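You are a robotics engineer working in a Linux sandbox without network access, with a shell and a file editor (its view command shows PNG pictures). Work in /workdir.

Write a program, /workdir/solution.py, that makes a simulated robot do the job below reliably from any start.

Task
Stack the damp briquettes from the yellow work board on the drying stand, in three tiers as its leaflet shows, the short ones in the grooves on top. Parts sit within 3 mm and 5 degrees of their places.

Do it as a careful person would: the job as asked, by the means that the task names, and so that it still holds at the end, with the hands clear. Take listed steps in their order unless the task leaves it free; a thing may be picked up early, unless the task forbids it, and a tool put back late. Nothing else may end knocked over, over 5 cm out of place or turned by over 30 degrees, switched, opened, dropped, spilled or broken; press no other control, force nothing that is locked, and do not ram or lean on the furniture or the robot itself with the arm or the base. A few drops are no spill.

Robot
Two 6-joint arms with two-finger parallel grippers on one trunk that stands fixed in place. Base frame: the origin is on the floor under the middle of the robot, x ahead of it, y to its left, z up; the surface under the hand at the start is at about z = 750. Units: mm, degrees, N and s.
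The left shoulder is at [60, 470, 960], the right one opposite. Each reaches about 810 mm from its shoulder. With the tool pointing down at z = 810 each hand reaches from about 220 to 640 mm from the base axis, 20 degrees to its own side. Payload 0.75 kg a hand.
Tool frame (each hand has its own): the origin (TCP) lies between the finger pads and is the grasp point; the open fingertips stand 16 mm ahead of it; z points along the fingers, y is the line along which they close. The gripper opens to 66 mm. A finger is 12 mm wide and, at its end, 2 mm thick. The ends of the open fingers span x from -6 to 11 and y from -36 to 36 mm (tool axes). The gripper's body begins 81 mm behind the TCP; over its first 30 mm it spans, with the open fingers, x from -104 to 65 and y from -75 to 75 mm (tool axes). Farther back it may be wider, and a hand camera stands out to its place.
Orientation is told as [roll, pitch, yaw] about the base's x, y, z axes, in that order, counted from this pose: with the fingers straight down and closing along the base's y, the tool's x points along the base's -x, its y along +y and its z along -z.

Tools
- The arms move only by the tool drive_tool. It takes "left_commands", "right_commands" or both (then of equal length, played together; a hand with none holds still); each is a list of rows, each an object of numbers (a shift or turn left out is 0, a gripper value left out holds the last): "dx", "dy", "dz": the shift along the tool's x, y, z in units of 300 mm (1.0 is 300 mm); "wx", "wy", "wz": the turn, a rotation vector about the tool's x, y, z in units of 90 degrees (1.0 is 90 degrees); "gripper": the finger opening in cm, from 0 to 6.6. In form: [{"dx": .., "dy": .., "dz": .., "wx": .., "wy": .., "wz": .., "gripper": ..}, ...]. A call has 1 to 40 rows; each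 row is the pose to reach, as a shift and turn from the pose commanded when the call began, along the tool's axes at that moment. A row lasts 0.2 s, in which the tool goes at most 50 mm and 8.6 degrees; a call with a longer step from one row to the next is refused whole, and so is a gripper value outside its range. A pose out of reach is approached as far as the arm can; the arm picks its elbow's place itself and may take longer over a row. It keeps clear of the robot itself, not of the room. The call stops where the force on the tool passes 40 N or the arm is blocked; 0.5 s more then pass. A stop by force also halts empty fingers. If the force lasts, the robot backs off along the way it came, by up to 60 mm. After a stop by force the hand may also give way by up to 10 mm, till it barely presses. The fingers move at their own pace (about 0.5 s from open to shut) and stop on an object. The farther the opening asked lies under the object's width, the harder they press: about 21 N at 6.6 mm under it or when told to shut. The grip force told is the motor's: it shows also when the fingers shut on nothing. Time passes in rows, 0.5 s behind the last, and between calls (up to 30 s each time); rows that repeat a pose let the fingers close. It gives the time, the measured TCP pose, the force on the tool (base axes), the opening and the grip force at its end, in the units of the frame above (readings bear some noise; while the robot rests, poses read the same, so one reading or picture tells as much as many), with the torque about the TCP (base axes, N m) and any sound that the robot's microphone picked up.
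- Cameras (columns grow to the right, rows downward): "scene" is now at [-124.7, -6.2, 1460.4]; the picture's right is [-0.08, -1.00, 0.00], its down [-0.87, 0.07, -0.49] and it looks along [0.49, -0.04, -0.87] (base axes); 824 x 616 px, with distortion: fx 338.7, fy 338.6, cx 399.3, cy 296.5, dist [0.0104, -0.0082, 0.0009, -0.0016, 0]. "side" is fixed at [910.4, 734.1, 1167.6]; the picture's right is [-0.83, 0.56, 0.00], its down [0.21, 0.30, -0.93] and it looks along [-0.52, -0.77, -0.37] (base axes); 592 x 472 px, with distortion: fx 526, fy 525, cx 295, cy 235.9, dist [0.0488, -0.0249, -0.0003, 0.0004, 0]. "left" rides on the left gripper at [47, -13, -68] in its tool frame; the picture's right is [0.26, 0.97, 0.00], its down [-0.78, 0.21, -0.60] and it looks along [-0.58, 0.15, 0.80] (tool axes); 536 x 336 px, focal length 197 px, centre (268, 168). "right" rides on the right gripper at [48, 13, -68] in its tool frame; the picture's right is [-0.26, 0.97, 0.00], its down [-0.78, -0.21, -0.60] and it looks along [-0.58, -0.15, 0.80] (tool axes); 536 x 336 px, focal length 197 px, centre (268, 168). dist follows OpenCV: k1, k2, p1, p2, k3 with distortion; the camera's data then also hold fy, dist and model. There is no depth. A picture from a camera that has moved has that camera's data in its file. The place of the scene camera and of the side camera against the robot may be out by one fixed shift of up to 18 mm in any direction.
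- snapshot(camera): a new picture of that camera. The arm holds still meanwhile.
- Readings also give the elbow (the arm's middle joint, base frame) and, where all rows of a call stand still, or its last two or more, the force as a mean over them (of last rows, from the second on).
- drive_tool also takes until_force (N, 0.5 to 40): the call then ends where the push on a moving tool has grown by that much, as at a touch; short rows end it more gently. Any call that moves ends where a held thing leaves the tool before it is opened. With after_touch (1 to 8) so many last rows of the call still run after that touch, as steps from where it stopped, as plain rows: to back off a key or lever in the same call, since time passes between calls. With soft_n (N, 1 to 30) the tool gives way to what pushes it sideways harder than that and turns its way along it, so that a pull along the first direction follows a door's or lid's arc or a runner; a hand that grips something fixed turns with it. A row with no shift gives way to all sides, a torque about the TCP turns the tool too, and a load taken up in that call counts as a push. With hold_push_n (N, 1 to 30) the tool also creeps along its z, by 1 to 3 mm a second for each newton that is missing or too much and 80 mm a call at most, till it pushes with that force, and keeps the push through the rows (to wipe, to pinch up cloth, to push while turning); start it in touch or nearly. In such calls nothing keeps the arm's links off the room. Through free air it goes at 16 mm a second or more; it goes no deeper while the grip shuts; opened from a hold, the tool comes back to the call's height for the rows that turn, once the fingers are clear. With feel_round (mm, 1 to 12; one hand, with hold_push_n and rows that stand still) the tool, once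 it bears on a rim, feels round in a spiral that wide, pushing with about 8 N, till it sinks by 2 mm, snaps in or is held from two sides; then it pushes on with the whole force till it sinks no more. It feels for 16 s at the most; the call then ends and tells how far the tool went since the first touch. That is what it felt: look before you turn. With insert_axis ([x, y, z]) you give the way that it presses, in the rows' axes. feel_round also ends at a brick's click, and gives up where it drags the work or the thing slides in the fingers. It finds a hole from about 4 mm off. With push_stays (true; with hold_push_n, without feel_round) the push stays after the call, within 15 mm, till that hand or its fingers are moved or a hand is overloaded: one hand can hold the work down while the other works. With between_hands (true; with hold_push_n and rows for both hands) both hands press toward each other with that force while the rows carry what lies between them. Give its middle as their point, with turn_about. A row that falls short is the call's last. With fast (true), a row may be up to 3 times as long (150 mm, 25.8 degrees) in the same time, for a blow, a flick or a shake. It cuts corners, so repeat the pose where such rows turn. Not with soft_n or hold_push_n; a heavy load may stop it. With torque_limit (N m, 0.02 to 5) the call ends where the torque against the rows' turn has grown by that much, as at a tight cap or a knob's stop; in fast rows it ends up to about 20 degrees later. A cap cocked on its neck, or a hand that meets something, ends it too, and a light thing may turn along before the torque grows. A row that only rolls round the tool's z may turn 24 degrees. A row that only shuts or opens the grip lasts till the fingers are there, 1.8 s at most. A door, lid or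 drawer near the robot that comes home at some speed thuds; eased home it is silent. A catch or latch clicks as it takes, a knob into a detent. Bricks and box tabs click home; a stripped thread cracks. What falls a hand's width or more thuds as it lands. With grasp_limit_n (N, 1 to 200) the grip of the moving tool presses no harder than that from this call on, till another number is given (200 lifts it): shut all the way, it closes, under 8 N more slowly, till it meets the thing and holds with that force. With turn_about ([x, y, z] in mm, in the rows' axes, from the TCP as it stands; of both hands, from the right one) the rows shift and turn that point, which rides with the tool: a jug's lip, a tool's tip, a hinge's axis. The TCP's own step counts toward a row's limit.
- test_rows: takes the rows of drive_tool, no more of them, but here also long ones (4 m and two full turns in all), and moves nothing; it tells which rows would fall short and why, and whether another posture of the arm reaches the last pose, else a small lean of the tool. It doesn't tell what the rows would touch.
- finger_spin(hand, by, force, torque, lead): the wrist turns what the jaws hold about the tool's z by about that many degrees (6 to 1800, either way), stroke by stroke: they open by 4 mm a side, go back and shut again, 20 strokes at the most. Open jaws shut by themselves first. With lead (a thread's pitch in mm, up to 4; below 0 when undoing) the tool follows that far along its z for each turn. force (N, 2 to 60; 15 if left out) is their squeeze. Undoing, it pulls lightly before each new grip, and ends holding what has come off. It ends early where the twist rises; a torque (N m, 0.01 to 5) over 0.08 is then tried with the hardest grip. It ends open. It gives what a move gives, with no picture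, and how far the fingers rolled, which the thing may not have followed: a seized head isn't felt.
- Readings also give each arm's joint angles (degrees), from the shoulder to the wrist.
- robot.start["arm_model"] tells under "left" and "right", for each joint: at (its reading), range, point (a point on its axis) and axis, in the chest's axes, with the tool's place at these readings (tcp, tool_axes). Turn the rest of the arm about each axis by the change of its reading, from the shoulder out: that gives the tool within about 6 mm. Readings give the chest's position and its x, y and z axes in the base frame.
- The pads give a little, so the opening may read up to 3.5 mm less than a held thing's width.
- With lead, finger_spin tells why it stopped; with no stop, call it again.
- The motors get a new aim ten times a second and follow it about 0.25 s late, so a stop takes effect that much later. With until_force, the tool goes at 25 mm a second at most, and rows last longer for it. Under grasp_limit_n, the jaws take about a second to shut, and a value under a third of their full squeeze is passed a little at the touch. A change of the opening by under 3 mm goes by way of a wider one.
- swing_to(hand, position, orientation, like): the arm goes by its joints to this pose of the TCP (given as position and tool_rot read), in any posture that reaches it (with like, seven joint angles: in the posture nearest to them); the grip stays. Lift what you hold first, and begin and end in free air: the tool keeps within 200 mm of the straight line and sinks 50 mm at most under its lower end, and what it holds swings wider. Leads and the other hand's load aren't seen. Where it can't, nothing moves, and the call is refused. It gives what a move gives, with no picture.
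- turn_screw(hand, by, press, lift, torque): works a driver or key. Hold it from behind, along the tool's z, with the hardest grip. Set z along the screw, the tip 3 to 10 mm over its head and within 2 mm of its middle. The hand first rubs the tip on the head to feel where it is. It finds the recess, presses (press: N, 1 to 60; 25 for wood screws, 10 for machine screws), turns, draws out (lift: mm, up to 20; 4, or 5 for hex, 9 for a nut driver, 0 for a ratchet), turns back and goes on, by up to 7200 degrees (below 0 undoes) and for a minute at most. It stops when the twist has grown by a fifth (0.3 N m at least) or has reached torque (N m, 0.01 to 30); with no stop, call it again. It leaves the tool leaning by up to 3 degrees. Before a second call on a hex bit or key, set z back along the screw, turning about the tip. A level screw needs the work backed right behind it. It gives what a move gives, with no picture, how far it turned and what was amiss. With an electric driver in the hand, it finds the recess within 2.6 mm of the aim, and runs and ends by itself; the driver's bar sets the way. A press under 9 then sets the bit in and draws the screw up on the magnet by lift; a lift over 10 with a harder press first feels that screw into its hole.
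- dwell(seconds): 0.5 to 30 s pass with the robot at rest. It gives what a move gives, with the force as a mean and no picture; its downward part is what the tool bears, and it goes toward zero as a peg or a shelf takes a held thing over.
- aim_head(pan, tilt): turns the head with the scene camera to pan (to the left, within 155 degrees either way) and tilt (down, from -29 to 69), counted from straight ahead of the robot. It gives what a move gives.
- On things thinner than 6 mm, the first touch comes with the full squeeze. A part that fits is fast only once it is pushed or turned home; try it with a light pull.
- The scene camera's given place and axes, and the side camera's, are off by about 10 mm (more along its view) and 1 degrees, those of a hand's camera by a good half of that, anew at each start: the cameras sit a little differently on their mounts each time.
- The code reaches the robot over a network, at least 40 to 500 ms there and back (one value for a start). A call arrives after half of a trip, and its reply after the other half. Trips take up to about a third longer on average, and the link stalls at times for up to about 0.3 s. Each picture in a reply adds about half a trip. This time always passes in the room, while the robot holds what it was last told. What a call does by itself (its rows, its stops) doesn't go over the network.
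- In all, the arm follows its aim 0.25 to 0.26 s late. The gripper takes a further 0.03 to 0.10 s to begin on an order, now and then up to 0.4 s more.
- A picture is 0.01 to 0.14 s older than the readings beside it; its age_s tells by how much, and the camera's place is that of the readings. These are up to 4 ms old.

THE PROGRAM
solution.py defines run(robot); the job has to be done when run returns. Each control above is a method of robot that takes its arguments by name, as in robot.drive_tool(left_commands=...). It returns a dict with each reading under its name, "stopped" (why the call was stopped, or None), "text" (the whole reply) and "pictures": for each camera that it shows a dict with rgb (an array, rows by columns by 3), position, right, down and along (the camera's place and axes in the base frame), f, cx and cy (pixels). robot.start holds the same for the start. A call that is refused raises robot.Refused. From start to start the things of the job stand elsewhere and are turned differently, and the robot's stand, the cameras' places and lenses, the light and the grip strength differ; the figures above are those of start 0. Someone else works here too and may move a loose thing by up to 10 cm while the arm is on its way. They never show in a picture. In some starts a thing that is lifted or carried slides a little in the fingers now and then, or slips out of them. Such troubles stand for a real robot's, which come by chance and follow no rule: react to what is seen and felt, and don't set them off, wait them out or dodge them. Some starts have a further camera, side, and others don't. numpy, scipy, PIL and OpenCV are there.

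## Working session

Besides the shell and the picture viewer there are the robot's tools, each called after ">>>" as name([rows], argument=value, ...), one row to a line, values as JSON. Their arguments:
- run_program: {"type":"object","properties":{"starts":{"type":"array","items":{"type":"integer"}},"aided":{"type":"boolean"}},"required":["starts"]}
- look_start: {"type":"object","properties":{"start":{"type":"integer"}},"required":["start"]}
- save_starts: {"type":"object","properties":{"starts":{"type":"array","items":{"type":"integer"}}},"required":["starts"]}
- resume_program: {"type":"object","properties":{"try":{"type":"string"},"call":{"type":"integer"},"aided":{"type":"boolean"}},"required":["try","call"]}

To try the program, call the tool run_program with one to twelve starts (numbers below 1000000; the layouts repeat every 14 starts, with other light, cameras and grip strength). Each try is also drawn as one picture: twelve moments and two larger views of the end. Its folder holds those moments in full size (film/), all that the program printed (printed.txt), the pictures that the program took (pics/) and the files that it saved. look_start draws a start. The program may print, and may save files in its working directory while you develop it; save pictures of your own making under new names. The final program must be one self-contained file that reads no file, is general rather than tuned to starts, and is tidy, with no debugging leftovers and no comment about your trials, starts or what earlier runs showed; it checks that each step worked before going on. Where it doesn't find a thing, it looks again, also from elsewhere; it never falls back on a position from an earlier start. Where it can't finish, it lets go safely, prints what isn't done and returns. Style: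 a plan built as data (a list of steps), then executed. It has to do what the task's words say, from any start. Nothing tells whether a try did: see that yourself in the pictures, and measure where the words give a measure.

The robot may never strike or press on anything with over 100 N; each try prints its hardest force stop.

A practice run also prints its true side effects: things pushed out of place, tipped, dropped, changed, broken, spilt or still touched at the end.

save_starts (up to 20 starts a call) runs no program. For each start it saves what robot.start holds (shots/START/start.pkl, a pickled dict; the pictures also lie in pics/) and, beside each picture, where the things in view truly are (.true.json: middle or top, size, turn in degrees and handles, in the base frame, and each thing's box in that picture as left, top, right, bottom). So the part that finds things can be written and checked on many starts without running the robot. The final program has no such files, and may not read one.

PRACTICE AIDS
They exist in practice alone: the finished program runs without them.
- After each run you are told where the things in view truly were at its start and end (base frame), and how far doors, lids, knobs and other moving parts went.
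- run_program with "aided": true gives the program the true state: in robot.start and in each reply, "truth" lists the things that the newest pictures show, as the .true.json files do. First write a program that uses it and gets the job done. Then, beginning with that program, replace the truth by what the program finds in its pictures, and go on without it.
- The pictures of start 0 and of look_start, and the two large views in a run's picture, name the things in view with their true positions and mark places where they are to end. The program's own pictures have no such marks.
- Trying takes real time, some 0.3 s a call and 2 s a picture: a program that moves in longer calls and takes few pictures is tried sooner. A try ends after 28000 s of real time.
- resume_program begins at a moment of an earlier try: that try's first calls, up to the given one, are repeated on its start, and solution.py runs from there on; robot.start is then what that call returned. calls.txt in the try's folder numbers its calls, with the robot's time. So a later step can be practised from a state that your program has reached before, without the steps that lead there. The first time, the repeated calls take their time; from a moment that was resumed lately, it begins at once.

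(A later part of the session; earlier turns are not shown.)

>>> run_program(starts=[28,29,31,32,33,35,36,37,38,41], aided=true)

```text
start 28: the program ran to its end; ended at 1239 s after 620 calls; force stops 0; side effects: none; picture: runs/011_start28/film.png
truly, at the start (base frame, mm): long damp briquette middle [274.0, 329.0, 776.0], turned -92.0 degrees; long damp briquette middle [330.0, 329.0, 776.0], turned 90.0 degrees; long damp briquette middle [386.0, 329.0, 776.0], turned -88.0 degrees; long damp briquette middle [442.0, 329.0, 776.0], turned -91.0 degrees; notched rail middle [423.0, 109.0, 794.0], turned -90.0 degrees; notched rail middle [470.0, 109.0, 794.0], turned -90.0 degrees; long damp briquette middle [498.0, 329.0, 776.0], turned 91.0 degrees; long damp briquette middle [554.0, 329.0, 776.0], turned -92.0 degrees; long damp briquette middle [274.0, -111.0, 776.0], turned -90.0 degrees; long damp briquette middle [330.0, -111.0, 776.0], turned 92.0 degrees; notched rail middle [557.0, 113.0, 794.0], turned -88.0 degrees; notched rail middle [641.0, -24.0, 785.0], turned -91.0 degrees; long damp briquette middle [386.0, -111.0, 776.0], turned -91.0 degrees; long damp briquette middle [305.0, -321.0, 767.0], turned -68.0 degrees; long damp briquette middle [498.0, -111.0, 776.0], turned 88.0 degrees; long damp briquette middle [554.0, -111.0, 776.0], turned -90.0 degrees
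truly, at the end (base frame, mm): long damp briquette middle [319.0, 190.0, 804.0], turned 1.0 degrees; long damp briquette middle [319.0, 82.0, 804.0], turned -179.0 degrees; long damp briquette middle [317.0, 137.0, 804.0], turned 0.0 degrees; long damp briquette middle [319.0, 190.0, 860.0], turned 1.0 degrees; notched rail middle [291.0, 108.0, 822.0], turned -90.0 degrees; notched rail middle [348.0, 109.0, 822.0], turned -90.0 degrees; long damp briquette middle [319.0, 28.0, 804.0], turned -179.0 degrees; long damp briquette middle [319.0, 136.0, 860.0], turned 1.0 degrees; long damp briquette middle [321.0, 138.0, 917.0], turned -180.0 degrees; long damp briquette middle [321.0, 192.0, 917.0], turned 1.0 degrees; notched rail middle [291.0, 109.0, 878.0], turned 90.0 degrees; notched rail middle [349.0, 109.0, 878.0], turned 90.0 degrees; long damp briquette middle [319.0, 83.0, 860.0], turned -179.0 degrees; long damp briquette middle [319.0, 29.0, 860.0], turned -179.0 degrees; long damp briquette middle [320.0, 26.0, 916.0], turned 0.0 degrees; long damp briquette middle [320.0, 82.0, 916.0], turned -179.0 degrees
337 second pair of rails: the rail could not be brought home
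467 third tier: the right hand's picture does not show what was expected

start 29: the program ran to its end; ended at 1233 s after 651 calls; force stops 0; side effects: none; picture: runs/011_start29/film.png
truly, at the start (base frame, mm): long damp briquette middle [324.0, 329.0, 776.0], turned -92.0 degrees; long damp briquette middle [380.0, 329.0, 776.0], turned 90.0 degrees; long damp briquette middle [436.0, 329.0, 776.0], turned -88.0 degrees; long damp briquette middle [492.0, 329.0, 776.0], turned -91.0 degrees; notched rail middle [473.0, 109.0, 794.0], turned -90.0 degrees; notched rail middle [520.0, 109.0, 794.0], turned -90.0 degrees; long damp briquette middle [548.0, 329.0, 776.0], turned 91.0 degrees; long damp briquette middle [604.0, 329.0, 776.0], turned -92.0 degrees; long damp briquette middle [324.0, -111.0, 776.0], turned -90.0 degrees; long damp briquette middle [380.0, -111.0, 776.0], turned 92.0 degrees; notched rail middle [567.0, 109.0, 794.0], turned -90.0 degrees; notched rail middle [614.0, 109.0, 794.0], turned -90.0 degrees; long damp briquette middle [436.0, -111.0, 776.0], turned -91.0 degrees; long damp briquette middle [492.0, -111.0, 776.0], turned -89.0 degrees; long damp briquette middle [712.0, -149.0, 767.0], turned 172.0 degrees; long damp briquette middle [604.0, -111.0, 776.0], turned -90.0 degrees
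truly, at the end (base frame, mm): long damp briquette middle [370.0, 191.0, 804.0], turned 0.0 degrees; long damp briquette middle [369.0, 135.0, 804.0], turned -179.0 degrees; long damp briquette middle [368.0, 82.0, 804.0], turned 1.0 degrees; long damp briquette middle [368.0, 190.0, 860.0], turned 1.0 degrees; notched rail middle [341.0, 109.0, 822.0], turned -90.0 degrees; notched rail middle [397.0, 109.0, 822.0], turned -90.0 degrees; long damp briquette middle [370.0, 28.0, 804.0], turned -180.0 degrees; long damp briquette middle [368.0, 135.0, 860.0], turned 1.0 degrees; long damp briquette middle [368.0, 29.0, 860.0], turned -180.0 degrees; long damp briquette middle [369.0, 191.0, 917.0], turned 0.0 degrees; notched rail middle [341.0, 109.0, 878.0], turned 90.0 degrees; notched rail middle [398.0, 108.0, 878.0], turned -90.0 degrees; long damp briquette middle [370.0, 81.0, 860.0], turned 1.0 degrees; long damp briquette middle [368.0, 26.0, 916.0], turned -180.0 degrees; long damp briquette middle [370.0, 83.0, 916.0], turned 0.0 degrees; long damp briquette middle [369.0, 137.0, 917.0], turned 180.0 degrees
151 first pair of rails: the left hand's picture does not show what was expected
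277 second tier: the right hand's picture does not show what was expected
288 second tier: the right hand's picture does not show what was expected
422 third tier: the right hand's picture does not show what was expected

start 31: the program ran to its end; ended at 748 s after 411 calls; force stops 11, the hardest at 56 N; side effects: dry rail on the floor; dry long on the floor; dry long on the floor; spilled 4 ml or g; dry long is still touched; dry rail is still touched; picture: runs/011_start31/film.png
truly, at the start (base frame, mm): long damp briquette middle [252.0, 430.0, 776.0], turned -81.0 degrees; long damp briquette middle [330.0, 379.0, 776.0], turned 90.0 degrees; long damp briquette middle [386.0, 379.0, 776.0], turned -88.0 degrees; long damp briquette middle [424.0, 438.0, 776.0], turned -89.0 degrees; notched rail middle [423.0, 159.0, 794.0], turned -90.0 degrees; notched rail middle [470.0, 159.0, 794.0], turned -90.0 degrees; long damp briquette middle [498.0, 379.0, 776.0], turned 91.0 degrees; long damp briquette middle [554.0, 379.0, 776.0], turned -92.0 degrees; long damp briquette middle [274.0, -61.0, 776.0], turned -90.0 degrees; long damp briquette middle [330.0, -61.0, 776.0], turned 92.0 degrees; notched rail middle [517.0, 159.0, 794.0], turned -90.0 degrees; notched rail middle [580.0, 175.0, 794.0], turned 93.0 degrees; long damp briquette middle [386.0, -61.0, 776.0], turned -91.0 degrees; long damp briquette middle [442.0, -61.0, 776.0], turned -89.0 degrees; long damp briquette middle [498.0, -61.0, 776.0], turned 88.0 degrees; long damp briquette middle [665.0, -75.0, 767.0], turned -31.0 degrees
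truly, at the end (base frame, mm): long damp briquette middle [252.0, 430.0, 777.0], turned -81.0 degrees; long damp briquette middle [310.0, 240.0, 804.0], turned -180.0 degrees; long damp briquette middle [321.0, 185.0, 804.0], turned 0.0 degrees; long damp briquette middle [672.0, 251.0, 768.0], turned 85.0 degrees; notched rail middle [225.0, 108.0, 13.0], turned -65.0 degrees; notched rail middle [272.0, 118.0, 805.0], turned -101.0 degrees; long damp briquette middle [319.0, 132.0, 804.0], turned 180.0 degrees; long damp briquette middle [109.0, 288.0, 18.0], turned -85.0 degrees; long damp briquette middle [201.0, 189.0, 789.0], turned -180.0 degrees; long damp briquette middle [352.0, 296.0, 18.0], turned -13.0 degrees; notched rail middle [-16.0, 145.0, 59.0], turned 4.0 degrees; notched rail middle [309.0, 143.0, 866.0], turned -94.0 degrees; long damp briquette middle [81.0, -85.0, 157.0], turned -113.0 degrees; long damp briquette middle [442.0, -61.0, 777.0], turned -89.0 degrees; long damp briquette middle [498.0, -61.0, 777.0], turned 88.0 degrees; long damp briquette middle [665.0, -75.0, 767.0], turned -31.0 degrees
244 second tier: the long briquette does not sit in its place
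356 second pair of rails: the left hand's picture does not show what was expected
362 second pair of rails: the left arm was stopped: stopped in row 2 (left hand): the force on the tool passed its limit at 54 N (the readings are from after the stop); the commanded pose is now the measured one
367 second pair of rails: the left arm was stopped: stopped in row 10 (left hand): the arm was blocked (hand on something outside); the commanded pose is now the measured one
373 second pair of rails: the left arm was stopped: stopped in row 8 (left hand): the force on the tool passed its limit at 40 N (the readings are from after the stop); the commanded pose is now the measured one
376 second pair of rails: the left arm was stopped: stopped in row 3 (left hand): the force on the tool passed its limit at 49 N (the readings are from after the stop); the commanded pose is now the measured one
379 second pair of rails: the left arm was stopped: stopped in row 3 (left hand): the force on the tool passed its limit at 40 N (the readings are from after the stop); the commanded pose is now the measured one
406 second pair of rails: the left arm was stopped: stopped in row 2 (left hand): the force on the tool passed its limit at 40 N (the readings are from after the stop); the commanded pose is now the measured one
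406 Stopped: the second pair of rails makes no headway. Not done: second pair of rails, third tier, middle groove, outer grooves.
410 the left arm was stopped: stopped in row 4 (left hand): the force on the tool passed its limit at 40 N (the readings are from after the stop); the commanded pose is now the measured one

start 32: the program ran to its end; ended at 1078 s after 529 calls; force stops 0; side effects: none; picture: runs/011_start32/film.png
truly, at the start (base frame, mm): long damp briquette middle [346.0, 293.0, 776.0], turned 79.0 degrees; long damp briquette middle [430.0, 279.0, 776.0], turned 90.0 degrees; long damp briquette middle [486.0, 279.0, 776.0], turned -88.0 degrees; long damp briquette middle [542.0, 279.0, 776.0], turned -91.0 degrees; notched rail middle [523.0, 59.0, 794.0], turned -90.0 degrees; notched rail middle [570.0, 59.0, 794.0], turned -90.0 degrees; long damp briquette middle [598.0, 279.0, 776.0], turned 91.0 degrees; long damp briquette middle [654.0, 279.0, 776.0], turned -92.0 degrees; long damp briquette middle [374.0, -161.0, 776.0], turned -90.0 degrees; long damp briquette middle [430.0, -161.0, 776.0], turned 92.0 degrees; notched rail middle [617.0, 59.0, 794.0], turned -90.0 degrees; notched rail middle [664.0, 59.0, 794.0], turned -90.0 degrees; long damp briquette middle [486.0, -161.0, 776.0], turned -91.0 degrees; long damp briquette middle [558.0, -148.0, 776.0], turned -152.0 degrees; long damp briquette middle [739.0, -181.0, 767.0], turned -60.0 degrees; long damp briquette middle [654.0, -161.0, 776.0], turned -90.0 degrees
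truly, at the end (base frame, mm): long damp briquette middle [419.0, 29.0, 860.0], turned 0.0 degrees; long damp briquette middle [419.0, 140.0, 804.0], turned -179.0 degrees; long damp briquette middle [419.0, 86.0, 804.0], turned 0.0 degrees; long damp briquette middle [419.0, 30.0, 805.0], turned 1.0 degrees; notched rail middle [447.0, 58.0, 822.0], turned -90.0 degrees; notched rail middle [391.0, 58.0, 822.0], turned -90.0 degrees; long damp briquette middle [419.0, 83.0, 860.0], turned 0.0 degrees; long damp briquette middle [420.0, 138.0, 860.0], turned 0.0 degrees; long damp briquette middle [419.0, -20.0, 805.0], turned 180.0 degrees; long damp briquette middle [420.0, -21.0, 917.0], turned 0.0 degrees; notched rail middle [391.0, 58.0, 878.0], turned 90.0 degrees; notched rail middle [448.0, 58.0, 878.0], turned 90.0 degrees; long damp briquette middle [366.0, -145.0, 776.0], turned -29.0 degrees; long damp briquette middle [420.0, -20.0, 861.0], turned -180.0 degrees; long damp briquette middle [739.0, -181.0, 767.0], turned -60.0 degrees; long damp briquette middle [654.0, -161.0, 776.0], turned -90.0 degrees
198 second tier: the long briquette does not sit in its place
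459 third tier: the right hand's picture does not show what was expected
494 third tier: the right hand's picture does not show what was expected
505 third tier: the right hand's picture does not show what was expected
526 third tier: the left hand's picture does not show what was expected
526 Stopped: the third tier makes no headway. Not done: third tier, middle groove, outer grooves.

start 33: the program ran to its end; ended at 1092 s after 535 calls; force stops 0; side effects: none; picture: runs/011_start33/film.png
truly, at the start (base frame, mm): long damp briquette middle [274.0, 279.0, 776.0], turned -92.0 degrees; long damp briquette middle [330.0, 279.0, 776.0], turned 90.0 degrees; long damp briquette middle [386.0, 279.0, 776.0], turned -88.0 degrees; long damp briquette middle [442.0, 279.0, 776.0], turned -91.0 degrees; notched rail middle [423.0, 59.0, 794.0], turned -90.0 degrees; notched rail middle [470.0, 59.0, 794.0], turned -90.0 degrees; long damp briquette middle [498.0, 279.0, 776.0], turned 91.0 degrees; long damp briquette middle [554.0, 279.0, 776.0], turned -92.0 degrees; long damp briquette middle [279.0, -236.0, 776.0], turned 3.0 degrees; long damp briquette middle [264.0, -147.0, 776.0], turned -20.0 degrees; notched rail middle [517.0, 59.0, 794.0], turned -90.0 degrees; notched rail middle [564.0, 59.0, 794.0], turned -90.0 degrees; long damp briquette middle [386.0, -161.0, 776.0], turned -91.0 degrees; long damp briquette middle [442.0, -161.0, 776.0], turned -89.0 degrees; long damp briquette middle [521.0, -158.0, 776.0], turned 148.0 degrees; long damp briquette middle [680.0, -165.0, 767.0], turned -127.0 degrees
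truly, at the end (base frame, mm): long damp briquette middle [319.0, 31.0, 860.0], turned -180.0 degrees; long damp briquette middle [319.0, 140.0, 804.0], turned -179.0 degrees; long damp briquette middle [317.0, 85.0, 804.0], turned -1.0 degrees; long damp briquette middle [318.0, 31.0, 804.0], turned 0.0 degrees; notched rail middle [291.0, 60.0, 822.0], turned -90.0 degrees; notched rail middle [347.0, 59.0, 822.0], turned 90.0 degrees; long damp briquette middle [318.0, 140.0, 860.0], turned -179.0 degrees; long damp briquette middle [318.0, 86.0, 860.0], turned 1.0 degrees; long damp briquette middle [319.0, -23.0, 804.0], turned 1.0 degrees; long damp briquette middle [317.0, 33.0, 917.0], turned -179.0 degrees; notched rail middle [291.0, 59.0, 878.0], turned 90.0 degrees; notched rail middle [347.0, 59.0, 878.0], turned -90.0 degrees; long damp briquette middle [319.0, 87.0, 916.0], turned 0.0 degrees; long damp briquette middle [318.0, -23.0, 860.0], turned -180.0 degrees; long damp briquette middle [318.0, -23.0, 917.0], turned -179.0 degrees; long damp briquette middle [318.0, 139.0, 917.0], turned 0.0 degrees
411 third tier: the long briquette is not where it seemed to be

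start 35: the program ran to its end; ended at 822 s after 426 calls; force stops 2, the hardest at 54 N; side effects: dry rail on the floor; picture: runs/011_start35/film.png
truly, at the start (base frame, mm): long damp briquette middle [274.0, 329.0, 776.0], turned -92.0 degrees; long damp briquette middle [330.0, 329.0, 776.0], turned 90.0 degrees; long damp briquette middle [386.0, 329.0, 776.0], turned -88.0 degrees; long damp briquette middle [442.0, 329.0, 776.0], turned -91.0 degrees; notched rail middle [423.0, 109.0, 794.0], turned -90.0 degrees; notched rail middle [470.0, 109.0, 794.0], turned -90.0 degrees; long damp briquette middle [610.0, 213.0, 767.0], turned 92.0 degrees; long damp briquette middle [513.0, 341.0, 776.0], turned 103.0 degrees; long damp briquette middle [274.0, -111.0, 776.0], turned -90.0 degrees; long damp briquette middle [330.0, -111.0, 776.0], turned 92.0 degrees; notched rail middle [517.0, 109.0, 794.0], turned -90.0 degrees; notched rail middle [564.0, 109.0, 794.0], turned -90.0 degrees; long damp briquette middle [386.0, -111.0, 776.0], turned -91.0 degrees; long damp briquette middle [442.0, -111.0, 776.0], turned -89.0 degrees; long damp briquette middle [629.0, -65.0, 767.0], turned -79.0 degrees; long damp briquette middle [622.0, -166.0, 772.0], turned 6.0 degrees
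truly, at the end (base frame, mm): long damp briquette middle [482.0, 123.0, 789.0], turned 0.0 degrees; long damp briquette middle [534.0, 187.0, 793.0], turned 172.0 degrees; long damp briquette middle [319.0, 135.0, 804.0], turned 0.0 degrees; long damp briquette middle [320.0, 82.0, 804.0], turned 1.0 degrees; notched rail middle [317.0, 109.0, 821.0], turned -90.0 degrees; notched rail middle [393.0, 109.0, 782.0], turned -90.0 degrees; long damp briquette middle [610.0, 213.0, 767.0], turned 92.0 degrees; long damp briquette middle [318.0, 190.0, 804.0], turned -180.0 degrees; long damp briquette middle [319.0, 27.0, 804.0], turned -180.0 degrees; long damp briquette middle [488.0, 34.0, 792.0], turned 8.0 degrees; notched rail middle [497.0, 105.0, 772.0], turned -94.0 degrees; notched rail middle [-125.0, 534.0, 13.0], turned -136.0 degrees; long damp briquette middle [492.0, 86.0, 792.0], turned -2.0 degrees; long damp briquette middle [442.0, -111.0, 776.0], turned -89.0 degrees; long damp briquette middle [629.0, -65.0, 767.0], turned -79.0 degrees; long damp briquette middle [622.0, -166.0, 772.0], turned 6.0 degrees
113 first tier: the long briquette does not sit in its place
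215 second tier: the right hand's picture does not show what was expected
240 second tier: the right hand's picture does not show what was expected
339 second pair of rails: the left hand's picture does not show what was expected
408 second pair of rails: the rail could not be brought home
412 second pair of rails: the left arm was stopped: stopped in row 5 (left hand): the force on the tool passed its limit at 54 N (the readings are from after the stop); the commanded pose is now the measured one
418 second pair of rails: the left arm was stopped: stopped in row 15 (left hand): the force on the tool passed its limit at 40 N (the readings are from after the stop); the commanded pose is now the measured one
421 second pair of rails: the left arm was stopped: its fingers are empty
426 n bodies if b is not part] + [rival], [rival], spans=spans)
    ~~~^^^^^^^^^^^^^^^^^^^^^^^^^^^^^^^^^^^^^^^^^^^^^^^^^^^^^^^^^^^^^^^^^^^^^^^^^^^^
  File "solution.py", line 1679, in fit
    r = _fit(view, bodies, wanted, doubt, pivot, riders, spans)
  File "solution.py", line 450, in fit
    edges = visible_edges(view, bodies, wanted)
  File "solution.py", line 353, in visible_edges
    lit = view.sample(view.rgb, probes).max((1, 2)) > view.white / 12
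          ~~~~~~~~~~~^^^^^^^^^^^^^^^^^^
  File "solution.py", line 272, in sample
    return cv2.remap(image, pixels[..., 0], pixels[..., 1], cv2.INTER_LINEAR, borderMode=cv2.BORDER_REPLICATE)
           ~~~~~~~~~^^^^^^^^^^^^^^^^^^^^^^^^^^^^^^^^^^^^^^^^^^^^^^^^^^^^^^^^^^^^^^^^^^^^^^^^^^^^^^^^^^^^^^^^^^
cv2.error: OpenCV(4.12.0) /io/opencv/modules/imgproc/src/imgwarp.cpp:1703: error: (-215:Assertion failed) !_map1.empty() in function 'remap'

start 36: the program ran to its end; ended at 933 s after 497 calls; force stops 2, the hardest at 50 N; side effects: dry short is still touched; picture: runs/011_start36/film.png
truly, at the start (base frame, mm): long damp briquette middle [274.0, 279.0, 776.0], turned -92.0 degrees; long damp briquette middle [330.0, 279.0, 776.0], turned 90.0 degrees; long damp briquette middle [386.0, 279.0, 776.0], turned -88.0 degrees; long damp briquette middle [428.0, 335.0, 776.0], turned -100.0 degrees; notched rail middle [423.0, 59.0, 794.0], turned -90.0 degrees; notched rail middle [470.0, 59.0, 794.0], turned -90.0 degrees; long damp briquette middle [579.0, 191.0, 776.0], turned 165.0 degrees; long damp briquette middle [511.0, 276.0, 776.0], turned 136.0 degrees; long damp briquette middle [274.0, -161.0, 776.0], turned -90.0 degrees; long damp briquette middle [265.0, -359.0, 767.0], turned 75.0 degrees; notched rail middle [517.0, 59.0, 794.0], turned -90.0 degrees; notched rail middle [611.0, 0.0, 785.0], turned -88.0 degrees; long damp briquette middle [310.0, -126.0, 776.0], turned -92.0 degrees; long damp briquette middle [407.0, -147.0, 776.0], turned 59.0 degrees; long damp briquette middle [498.0, -161.0, 776.0], turned 88.0 degrees; long damp briquette middle [554.0, -161.0, 776.0], turned -90.0 degrees
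truly, at the end (base frame, mm): long damp briquette middle [320.0, 88.0, 860.0], turned -179.0 degrees; long damp briquette middle [319.0, 85.0, 804.0], turned -180.0 degrees; long damp briquette middle [319.0, 33.0, 804.0], turned 1.0 degrees; long damp briquette middle [321.0, 142.0, 860.0], turned 1.0 degrees; notched rail middle [291.0, 60.0, 822.0], turned -90.0 degrees; notched rail middle [347.0, 60.0, 822.0], turned 90.0 degrees; long damp briquette middle [319.0, 140.0, 917.0], turned 180.0 degrees; long damp briquette middle [318.0, 141.0, 804.0], turned -180.0 degrees; long damp briquette middle [319.0, 32.0, 917.0], turned 179.0 degrees; long damp briquette middle [320.0, 32.0, 860.0], turned -179.0 degrees; notched rail middle [291.0, 61.0, 878.0], turned 90.0 degrees; notched rail middle [347.0, 61.0, 878.0], turned 90.0 degrees; long damp briquette middle [321.0, 88.0, 916.0], turned 180.0 degrees; long damp briquette middle [319.0, -22.0, 804.0], turned 0.0 degrees; long damp briquette middle [320.0, -22.0, 860.0], turned 0.0 degrees; long damp briquette middle [319.0, -21.0, 916.0], turned 179.0 degrees
485 middle groove: the right arm was stopped: stopped in row 2 (right hand): the force on the tool passed its limit at 45 N (the readings are from after the stop); the commanded pose is now the measured one
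488 middle groove: no hand can bring the short briquette there
489 middle groove: no hand can bring the short briquette there
490 middle groove: no hand can bring the short briquette there
491 middle groove: no hand can bring the short briquette there
492 middle groove: no hand can bring the short briquette there
493 middle groove: no hand can bring the short briquette there
493 Stopped: the middle groove makes no headway. Not done: middle groove, outer grooves.
497 the right arm was stopped: stopped in row 16 (right hand): the force on the tool passed its limit at 50 N (the readings are from after the stop); the commanded pose is now the measured one

start 37: the program ran to its end; ended at 1055 s after 538 calls; force stops 1, the hardest at 40 N; side effects: none; picture: runs/011_start37/film.png
truly, at the start (base frame, mm): long damp briquette middle [245.0, 261.0, 776.0], turned 86.0 degrees; long damp briquette middle [330.0, 229.0, 776.0], turned 90.0 degrees; long damp briquette middle [386.0, 229.0, 776.0], turned -88.0 degrees; long damp briquette middle [442.0, 229.0, 776.0], turned -91.0 degrees; notched rail middle [423.0, 9.0, 794.0], turned -90.0 degrees; notched rail middle [470.0, 9.0, 794.0], turned -90.0 degrees; long damp briquette middle [498.0, 229.0, 776.0], turned 91.0 degrees; long damp briquette middle [561.0, 238.0, 776.0], turned 76.0 degrees; long damp briquette middle [274.0, -211.0, 776.0], turned -90.0 degrees; long damp briquette middle [330.0, -211.0, 776.0], turned 92.0 degrees; notched rail middle [517.0, 9.0, 794.0], turned -90.0 degrees; notched rail middle [564.0, 9.0, 794.0], turned -90.0 degrees; long damp briquette middle [386.0, -211.0, 776.0], turned -91.0 degrees; long damp briquette middle [442.0, -211.0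, 776.0], turned -89.0 degrees; long damp briquette middle [659.0, -224.0, 767.0], turned -2.0 degrees; long damp briquette middle [615.0, -14.0, 767.0], turned -80.0 degrees
truly, at the end (base frame, mm): long damp briquette middle [319.0, 36.0, 916.0], turned 0.0 degrees; long damp briquette middle [319.0, 90.0, 804.0], turned -179.0 degrees; long damp briquette middle [318.0, 36.0, 804.0], turned 1.0 degrees; long damp briquette middle [319.0, 36.0, 860.0], turned 1.0 degrees; notched rail middle [291.0, 9.0, 822.0], turned -90.0 degrees; notched rail middle [347.0, 9.0, 822.0], turned -90.0 degrees; long damp briquette middle [318.0, 91.0, 860.0], turned -179.0 degrees; long damp briquette middle [318.0, 89.0, 916.0], turned -180.0 degrees; long damp briquette middle [319.0, -72.0, 804.0], turned -180.0 degrees; long damp briquette middle [319.0, -17.0, 804.0], turned 0.0 degrees; notched rail middle [348.0, 8.0, 878.0], turned -90.0 degrees; notched rail middle [292.0, 8.0, 878.0], turned -90.0 degrees; long damp briquette middle [319.0, -19.0, 860.0], turned -179.0 degrees; long damp briquette middle [318.0, -73.0, 860.0], turned -180.0 degrees; long damp briquette middle [320.0, -74.0, 917.0], turned -178.0 degrees; long damp briquette middle [319.0, -19.0, 917.0], turned -179.0 degrees
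252 second tier: the long briquette does not sit in its place
419 third tier: the right hand's picture does not show what was expected
432 third tier: the long briquette does not sit in its place
514 outer grooves: the left arm was stopped: stopped in row 19 (left hand): the force on the tool passed its limit at 40 N (the readings are from after the stop); the commanded pose is now the measured one

start 38: the program ran to its end; ended at 753 s after 459 calls; force stops 3, the hardest at 43 N; side effects: dry rail on the floor; dry long is still touched; dry long is still touched; picture: runs/011_start38/film.png
truly, at the start (base frame, mm): long damp briquette middle [274.0, 329.0, 776.0], turned -92.0 degrees; long damp briquette middle [330.0, 329.0, 776.0], turned 90.0 degrees; long damp briquette middle [386.0, 329.0, 776.0], turned -88.0 degrees; long damp briquette middle [442.0, 329.0, 776.0], turned -91.0 degrees; notched rail middle [423.0, 109.0, 794.0], turned -90.0 degrees; notched rail middle [470.0, 109.0, 794.0], turned -90.0 degrees; long damp briquette middle [485.0, 329.0, 776.0], turned -87.0 degrees; long damp briquette middle [552.0, 349.0, 776.0], turned 62.0 degrees; long damp briquette middle [292.0, -112.0, 776.0], turned -162.0 degrees; long damp briquette middle [280.0, -314.0, 767.0], turned -40.0 degrees; notched rail middle [517.0, 109.0, 794.0], turned -90.0 degrees; notched rail middle [564.0, 109.0, 794.0], turned -90.0 degrees; long damp briquette middle [386.0, -111.0, 776.0], turned -91.0 degrees; long damp briquette middle [442.0, -111.0, 776.0], turned -89.0 degrees; long damp briquette middle [498.0, -111.0, 776.0], turned 88.0 degrees; long damp briquette middle [670.0, -163.0, 767.0], turned 65.0 degrees
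truly, at the end (base frame, mm): long damp briquette middle [319.0, 191.0, 804.0], turned -1.0 degrees; long damp briquette middle [320.0, 82.0, 804.0], turned -178.0 degrees; long damp briquette middle [321.0, 136.0, 804.0], turned 3.0 degrees; long damp briquette middle [256.0, 111.0, 802.0], turned 167.0 degrees; notched rail middle [242.0, 72.0, 797.0], turned -78.0 degrees; notched rail middle [348.0, 109.0, 822.0], turned -90.0 degrees; long damp briquette middle [199.0, 93.0, 789.0], turned 0.0 degrees; long damp briquette middle [255.0, 165.0, 801.0], turned -10.0 degrees; long damp briquette middle [319.0, 27.0, 804.0], turned -180.0 degrees; long damp briquette middle [280.0, -314.0, 767.0], turned -40.0 degrees; notched rail middle [320.0, 169.0, 13.0], turned -58.0 degrees; notched rail middle [373.0, 381.0, 827.0], turned -73.0 degrees; long damp briquette middle [386.0, -111.0, 776.0], turned -91.0 degrees; long damp briquette middle [121.0, -61.0, 157.0], turned -99.0 degrees; long damp briquette middle [498.0, -111.0, 776.0], turned 88.0 degrees; long damp briquette middle [670.0, -163.0, 767.0], turned 65.0 degrees
111 first tier: the long briquette does not sit in its place
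246 second tier: the long briquette does not sit in its place
371 second pair of rails: the rail could not be brought home
403 second pair of rails: the rail could not be brought home
407 second pair of rails: the left arm was stopped: stopped in row 10 (left hand): the force on the tool passed its limit at 43 N (the readings are from after the stop); the commanded pose is now the measured one
416 second pair of rails: the left wrist would flip over
440 second pair of rails: the left arm was stopped: stopped in row 5 (left hand): the force on the tool passed its limit at 40 N (the readings are from after the stop); the commanded pose is now the measured one
445 second pair of rails: the left arm was stopped: stopped in row 12 (left hand): the force on the tool passed its limit at 40 N (the readings are from after the stop); the commanded pose is now the measured one
453 second pair of rails: no hand can bring the rail there
453 Stopped: the second pair of rails makes no headway. Not done: second pair of rails, third tier, middle groove, outer grooves.
457 row 10 steps farther than a row can; nothing moved

start 41: the program ran to its end; ended at 1149 s after 647 calls; force stops 0; side effects: none; picture: runs/011_start41/film.png
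truly, at the start (base frame, mm): long damp briquette middle [274.0, 279.0, 776.0], turned -92.0 degrees; long damp briquette middle [330.0, 279.0, 776.0], turned 90.0 degrees; long damp briquette middle [386.0, 279.0, 776.0], turned -88.0 degrees; long damp briquette middle [442.0, 279.0, 776.0], turned -91.0 degrees; notched rail middle [423.0, 59.0, 794.0], turned -90.0 degrees; notched rail middle [470.0, 59.0, 794.0], turned -90.0 degrees; long damp briquette middle [498.0, 279.0, 776.0], turned 91.0 degrees; long damp briquette middle [554.0, 279.0, 776.0], turned -92.0 degrees; long damp briquette middle [274.0, -161.0, 776.0], turned -90.0 degrees; long damp briquette middle [330.0, -161.0, 776.0], turned 92.0 degrees; notched rail middle [517.0, 59.0, 794.0], turned -90.0 degrees; notched rail middle [637.0, 77.0, 763.0], turned -95.0 degrees; long damp briquette middle [386.0, -161.0, 776.0], turned -91.0 degrees; long damp briquette middle [442.0, -161.0, 776.0], turned -89.0 degrees; long damp briquette middle [498.0, -161.0, 776.0], turned 88.0 degrees; long damp briquette middle [621.0, -174.0, 772.0], turned -151.0 degrees
truly, at the end (base frame, mm): long damp briquette middle [320.0, 87.0, 804.0], turned 0.0 degrees; long damp briquette middle [320.0, 140.0, 804.0], turned -179.0 degrees; long damp briquette middle [318.0, 33.0, 804.0], turned 1.0 degrees; long damp briquette middle [320.0, 140.0, 860.0], turned 1.0 degrees; notched rail middle [291.0, 59.0, 822.0], turned -90.0 degrees; notched rail middle [347.0, 59.0, 822.0], turned 90.0 degrees; long damp briquette middle [319.0, 86.0, 860.0], turned -179.0 degrees; long damp briquette middle [319.0, 32.0, 860.0], turned 1.0 degrees; long damp briquette middle [318.0, -21.0, 804.0], turned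 -179.0 degrees; long damp briquette middle [321.0, 30.0, 917.0], turned 0.0 degrees; notched rail middle [291.0, 58.0, 878.0], turned 90.0 degrees; notched rail middle [347.0, 58.0, 878.0], turned 90.0 degrees; long damp briquette middle [320.0, 85.0, 916.0], turned 1.0 degrees; long damp briquette middle [319.0, -22.0, 860.0], turned -180.0 degrees; long damp briquette middle [321.0, -24.0, 917.0], turned 0.0 degrees; long damp briquette middle [320.0, 141.0, 916.0], turned -180.0 degrees
459 third tier: the long briquette does not sit in its place
524 middle groove: the short briquette does not sit in its place
562 middle groove: the short briquette could not be brought home
```

```bash
cd /workdir && wc -l src/* && ls runs | tail -20 && ls tmp | head -80
```

```text
  180 src/a_geom.py
   50 src/b_shapes.py
   82 src/c2_search.py
  265 src/c_view.py
  232 src/d_arm.py
  211 src/e_world.py
  243 src/f_plan.py
  377 src/g_job.py
 1640 total
008_start8
009_start14
009_start15
009_start17
009_start18
009_start20
009_start21
009_start24
009_start27
010_start27
011_start28
011_start29
011_start31
011_start32
011_start33
011_start35
011_start36
011_start37
011_start38
011_start41
D.pkl
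al.py
base.py
c_view_old.py
cald.py
calf.py
devtail.py
dims.py
ed.py
ev.py
exp1.py
fr.py
fr2.py
fr3.py
fv.py
g1.py
h1.py
h2.py
h3.py
ih.py
jb.py
kin.pkl
kin.py
kin2.py
kin3.py
lk.py
m1.png
m2.png
m3.png
mk.py
mont.py
mounts.pkl
o1.txt
o2.txt
obs.py
obs2.py
p1.py
p2.py
p3.py
p4.py
poses.pkl
r1.py
rp.py
scene_poses.pkl
st1.py
st2.py
st3.py
surveys.pkl
sv.py
t1.py
t2.py
t3.py
t4.py
t5.py
t6.py
t7.py
t8.py
two.pkl
worlds.pkl
```

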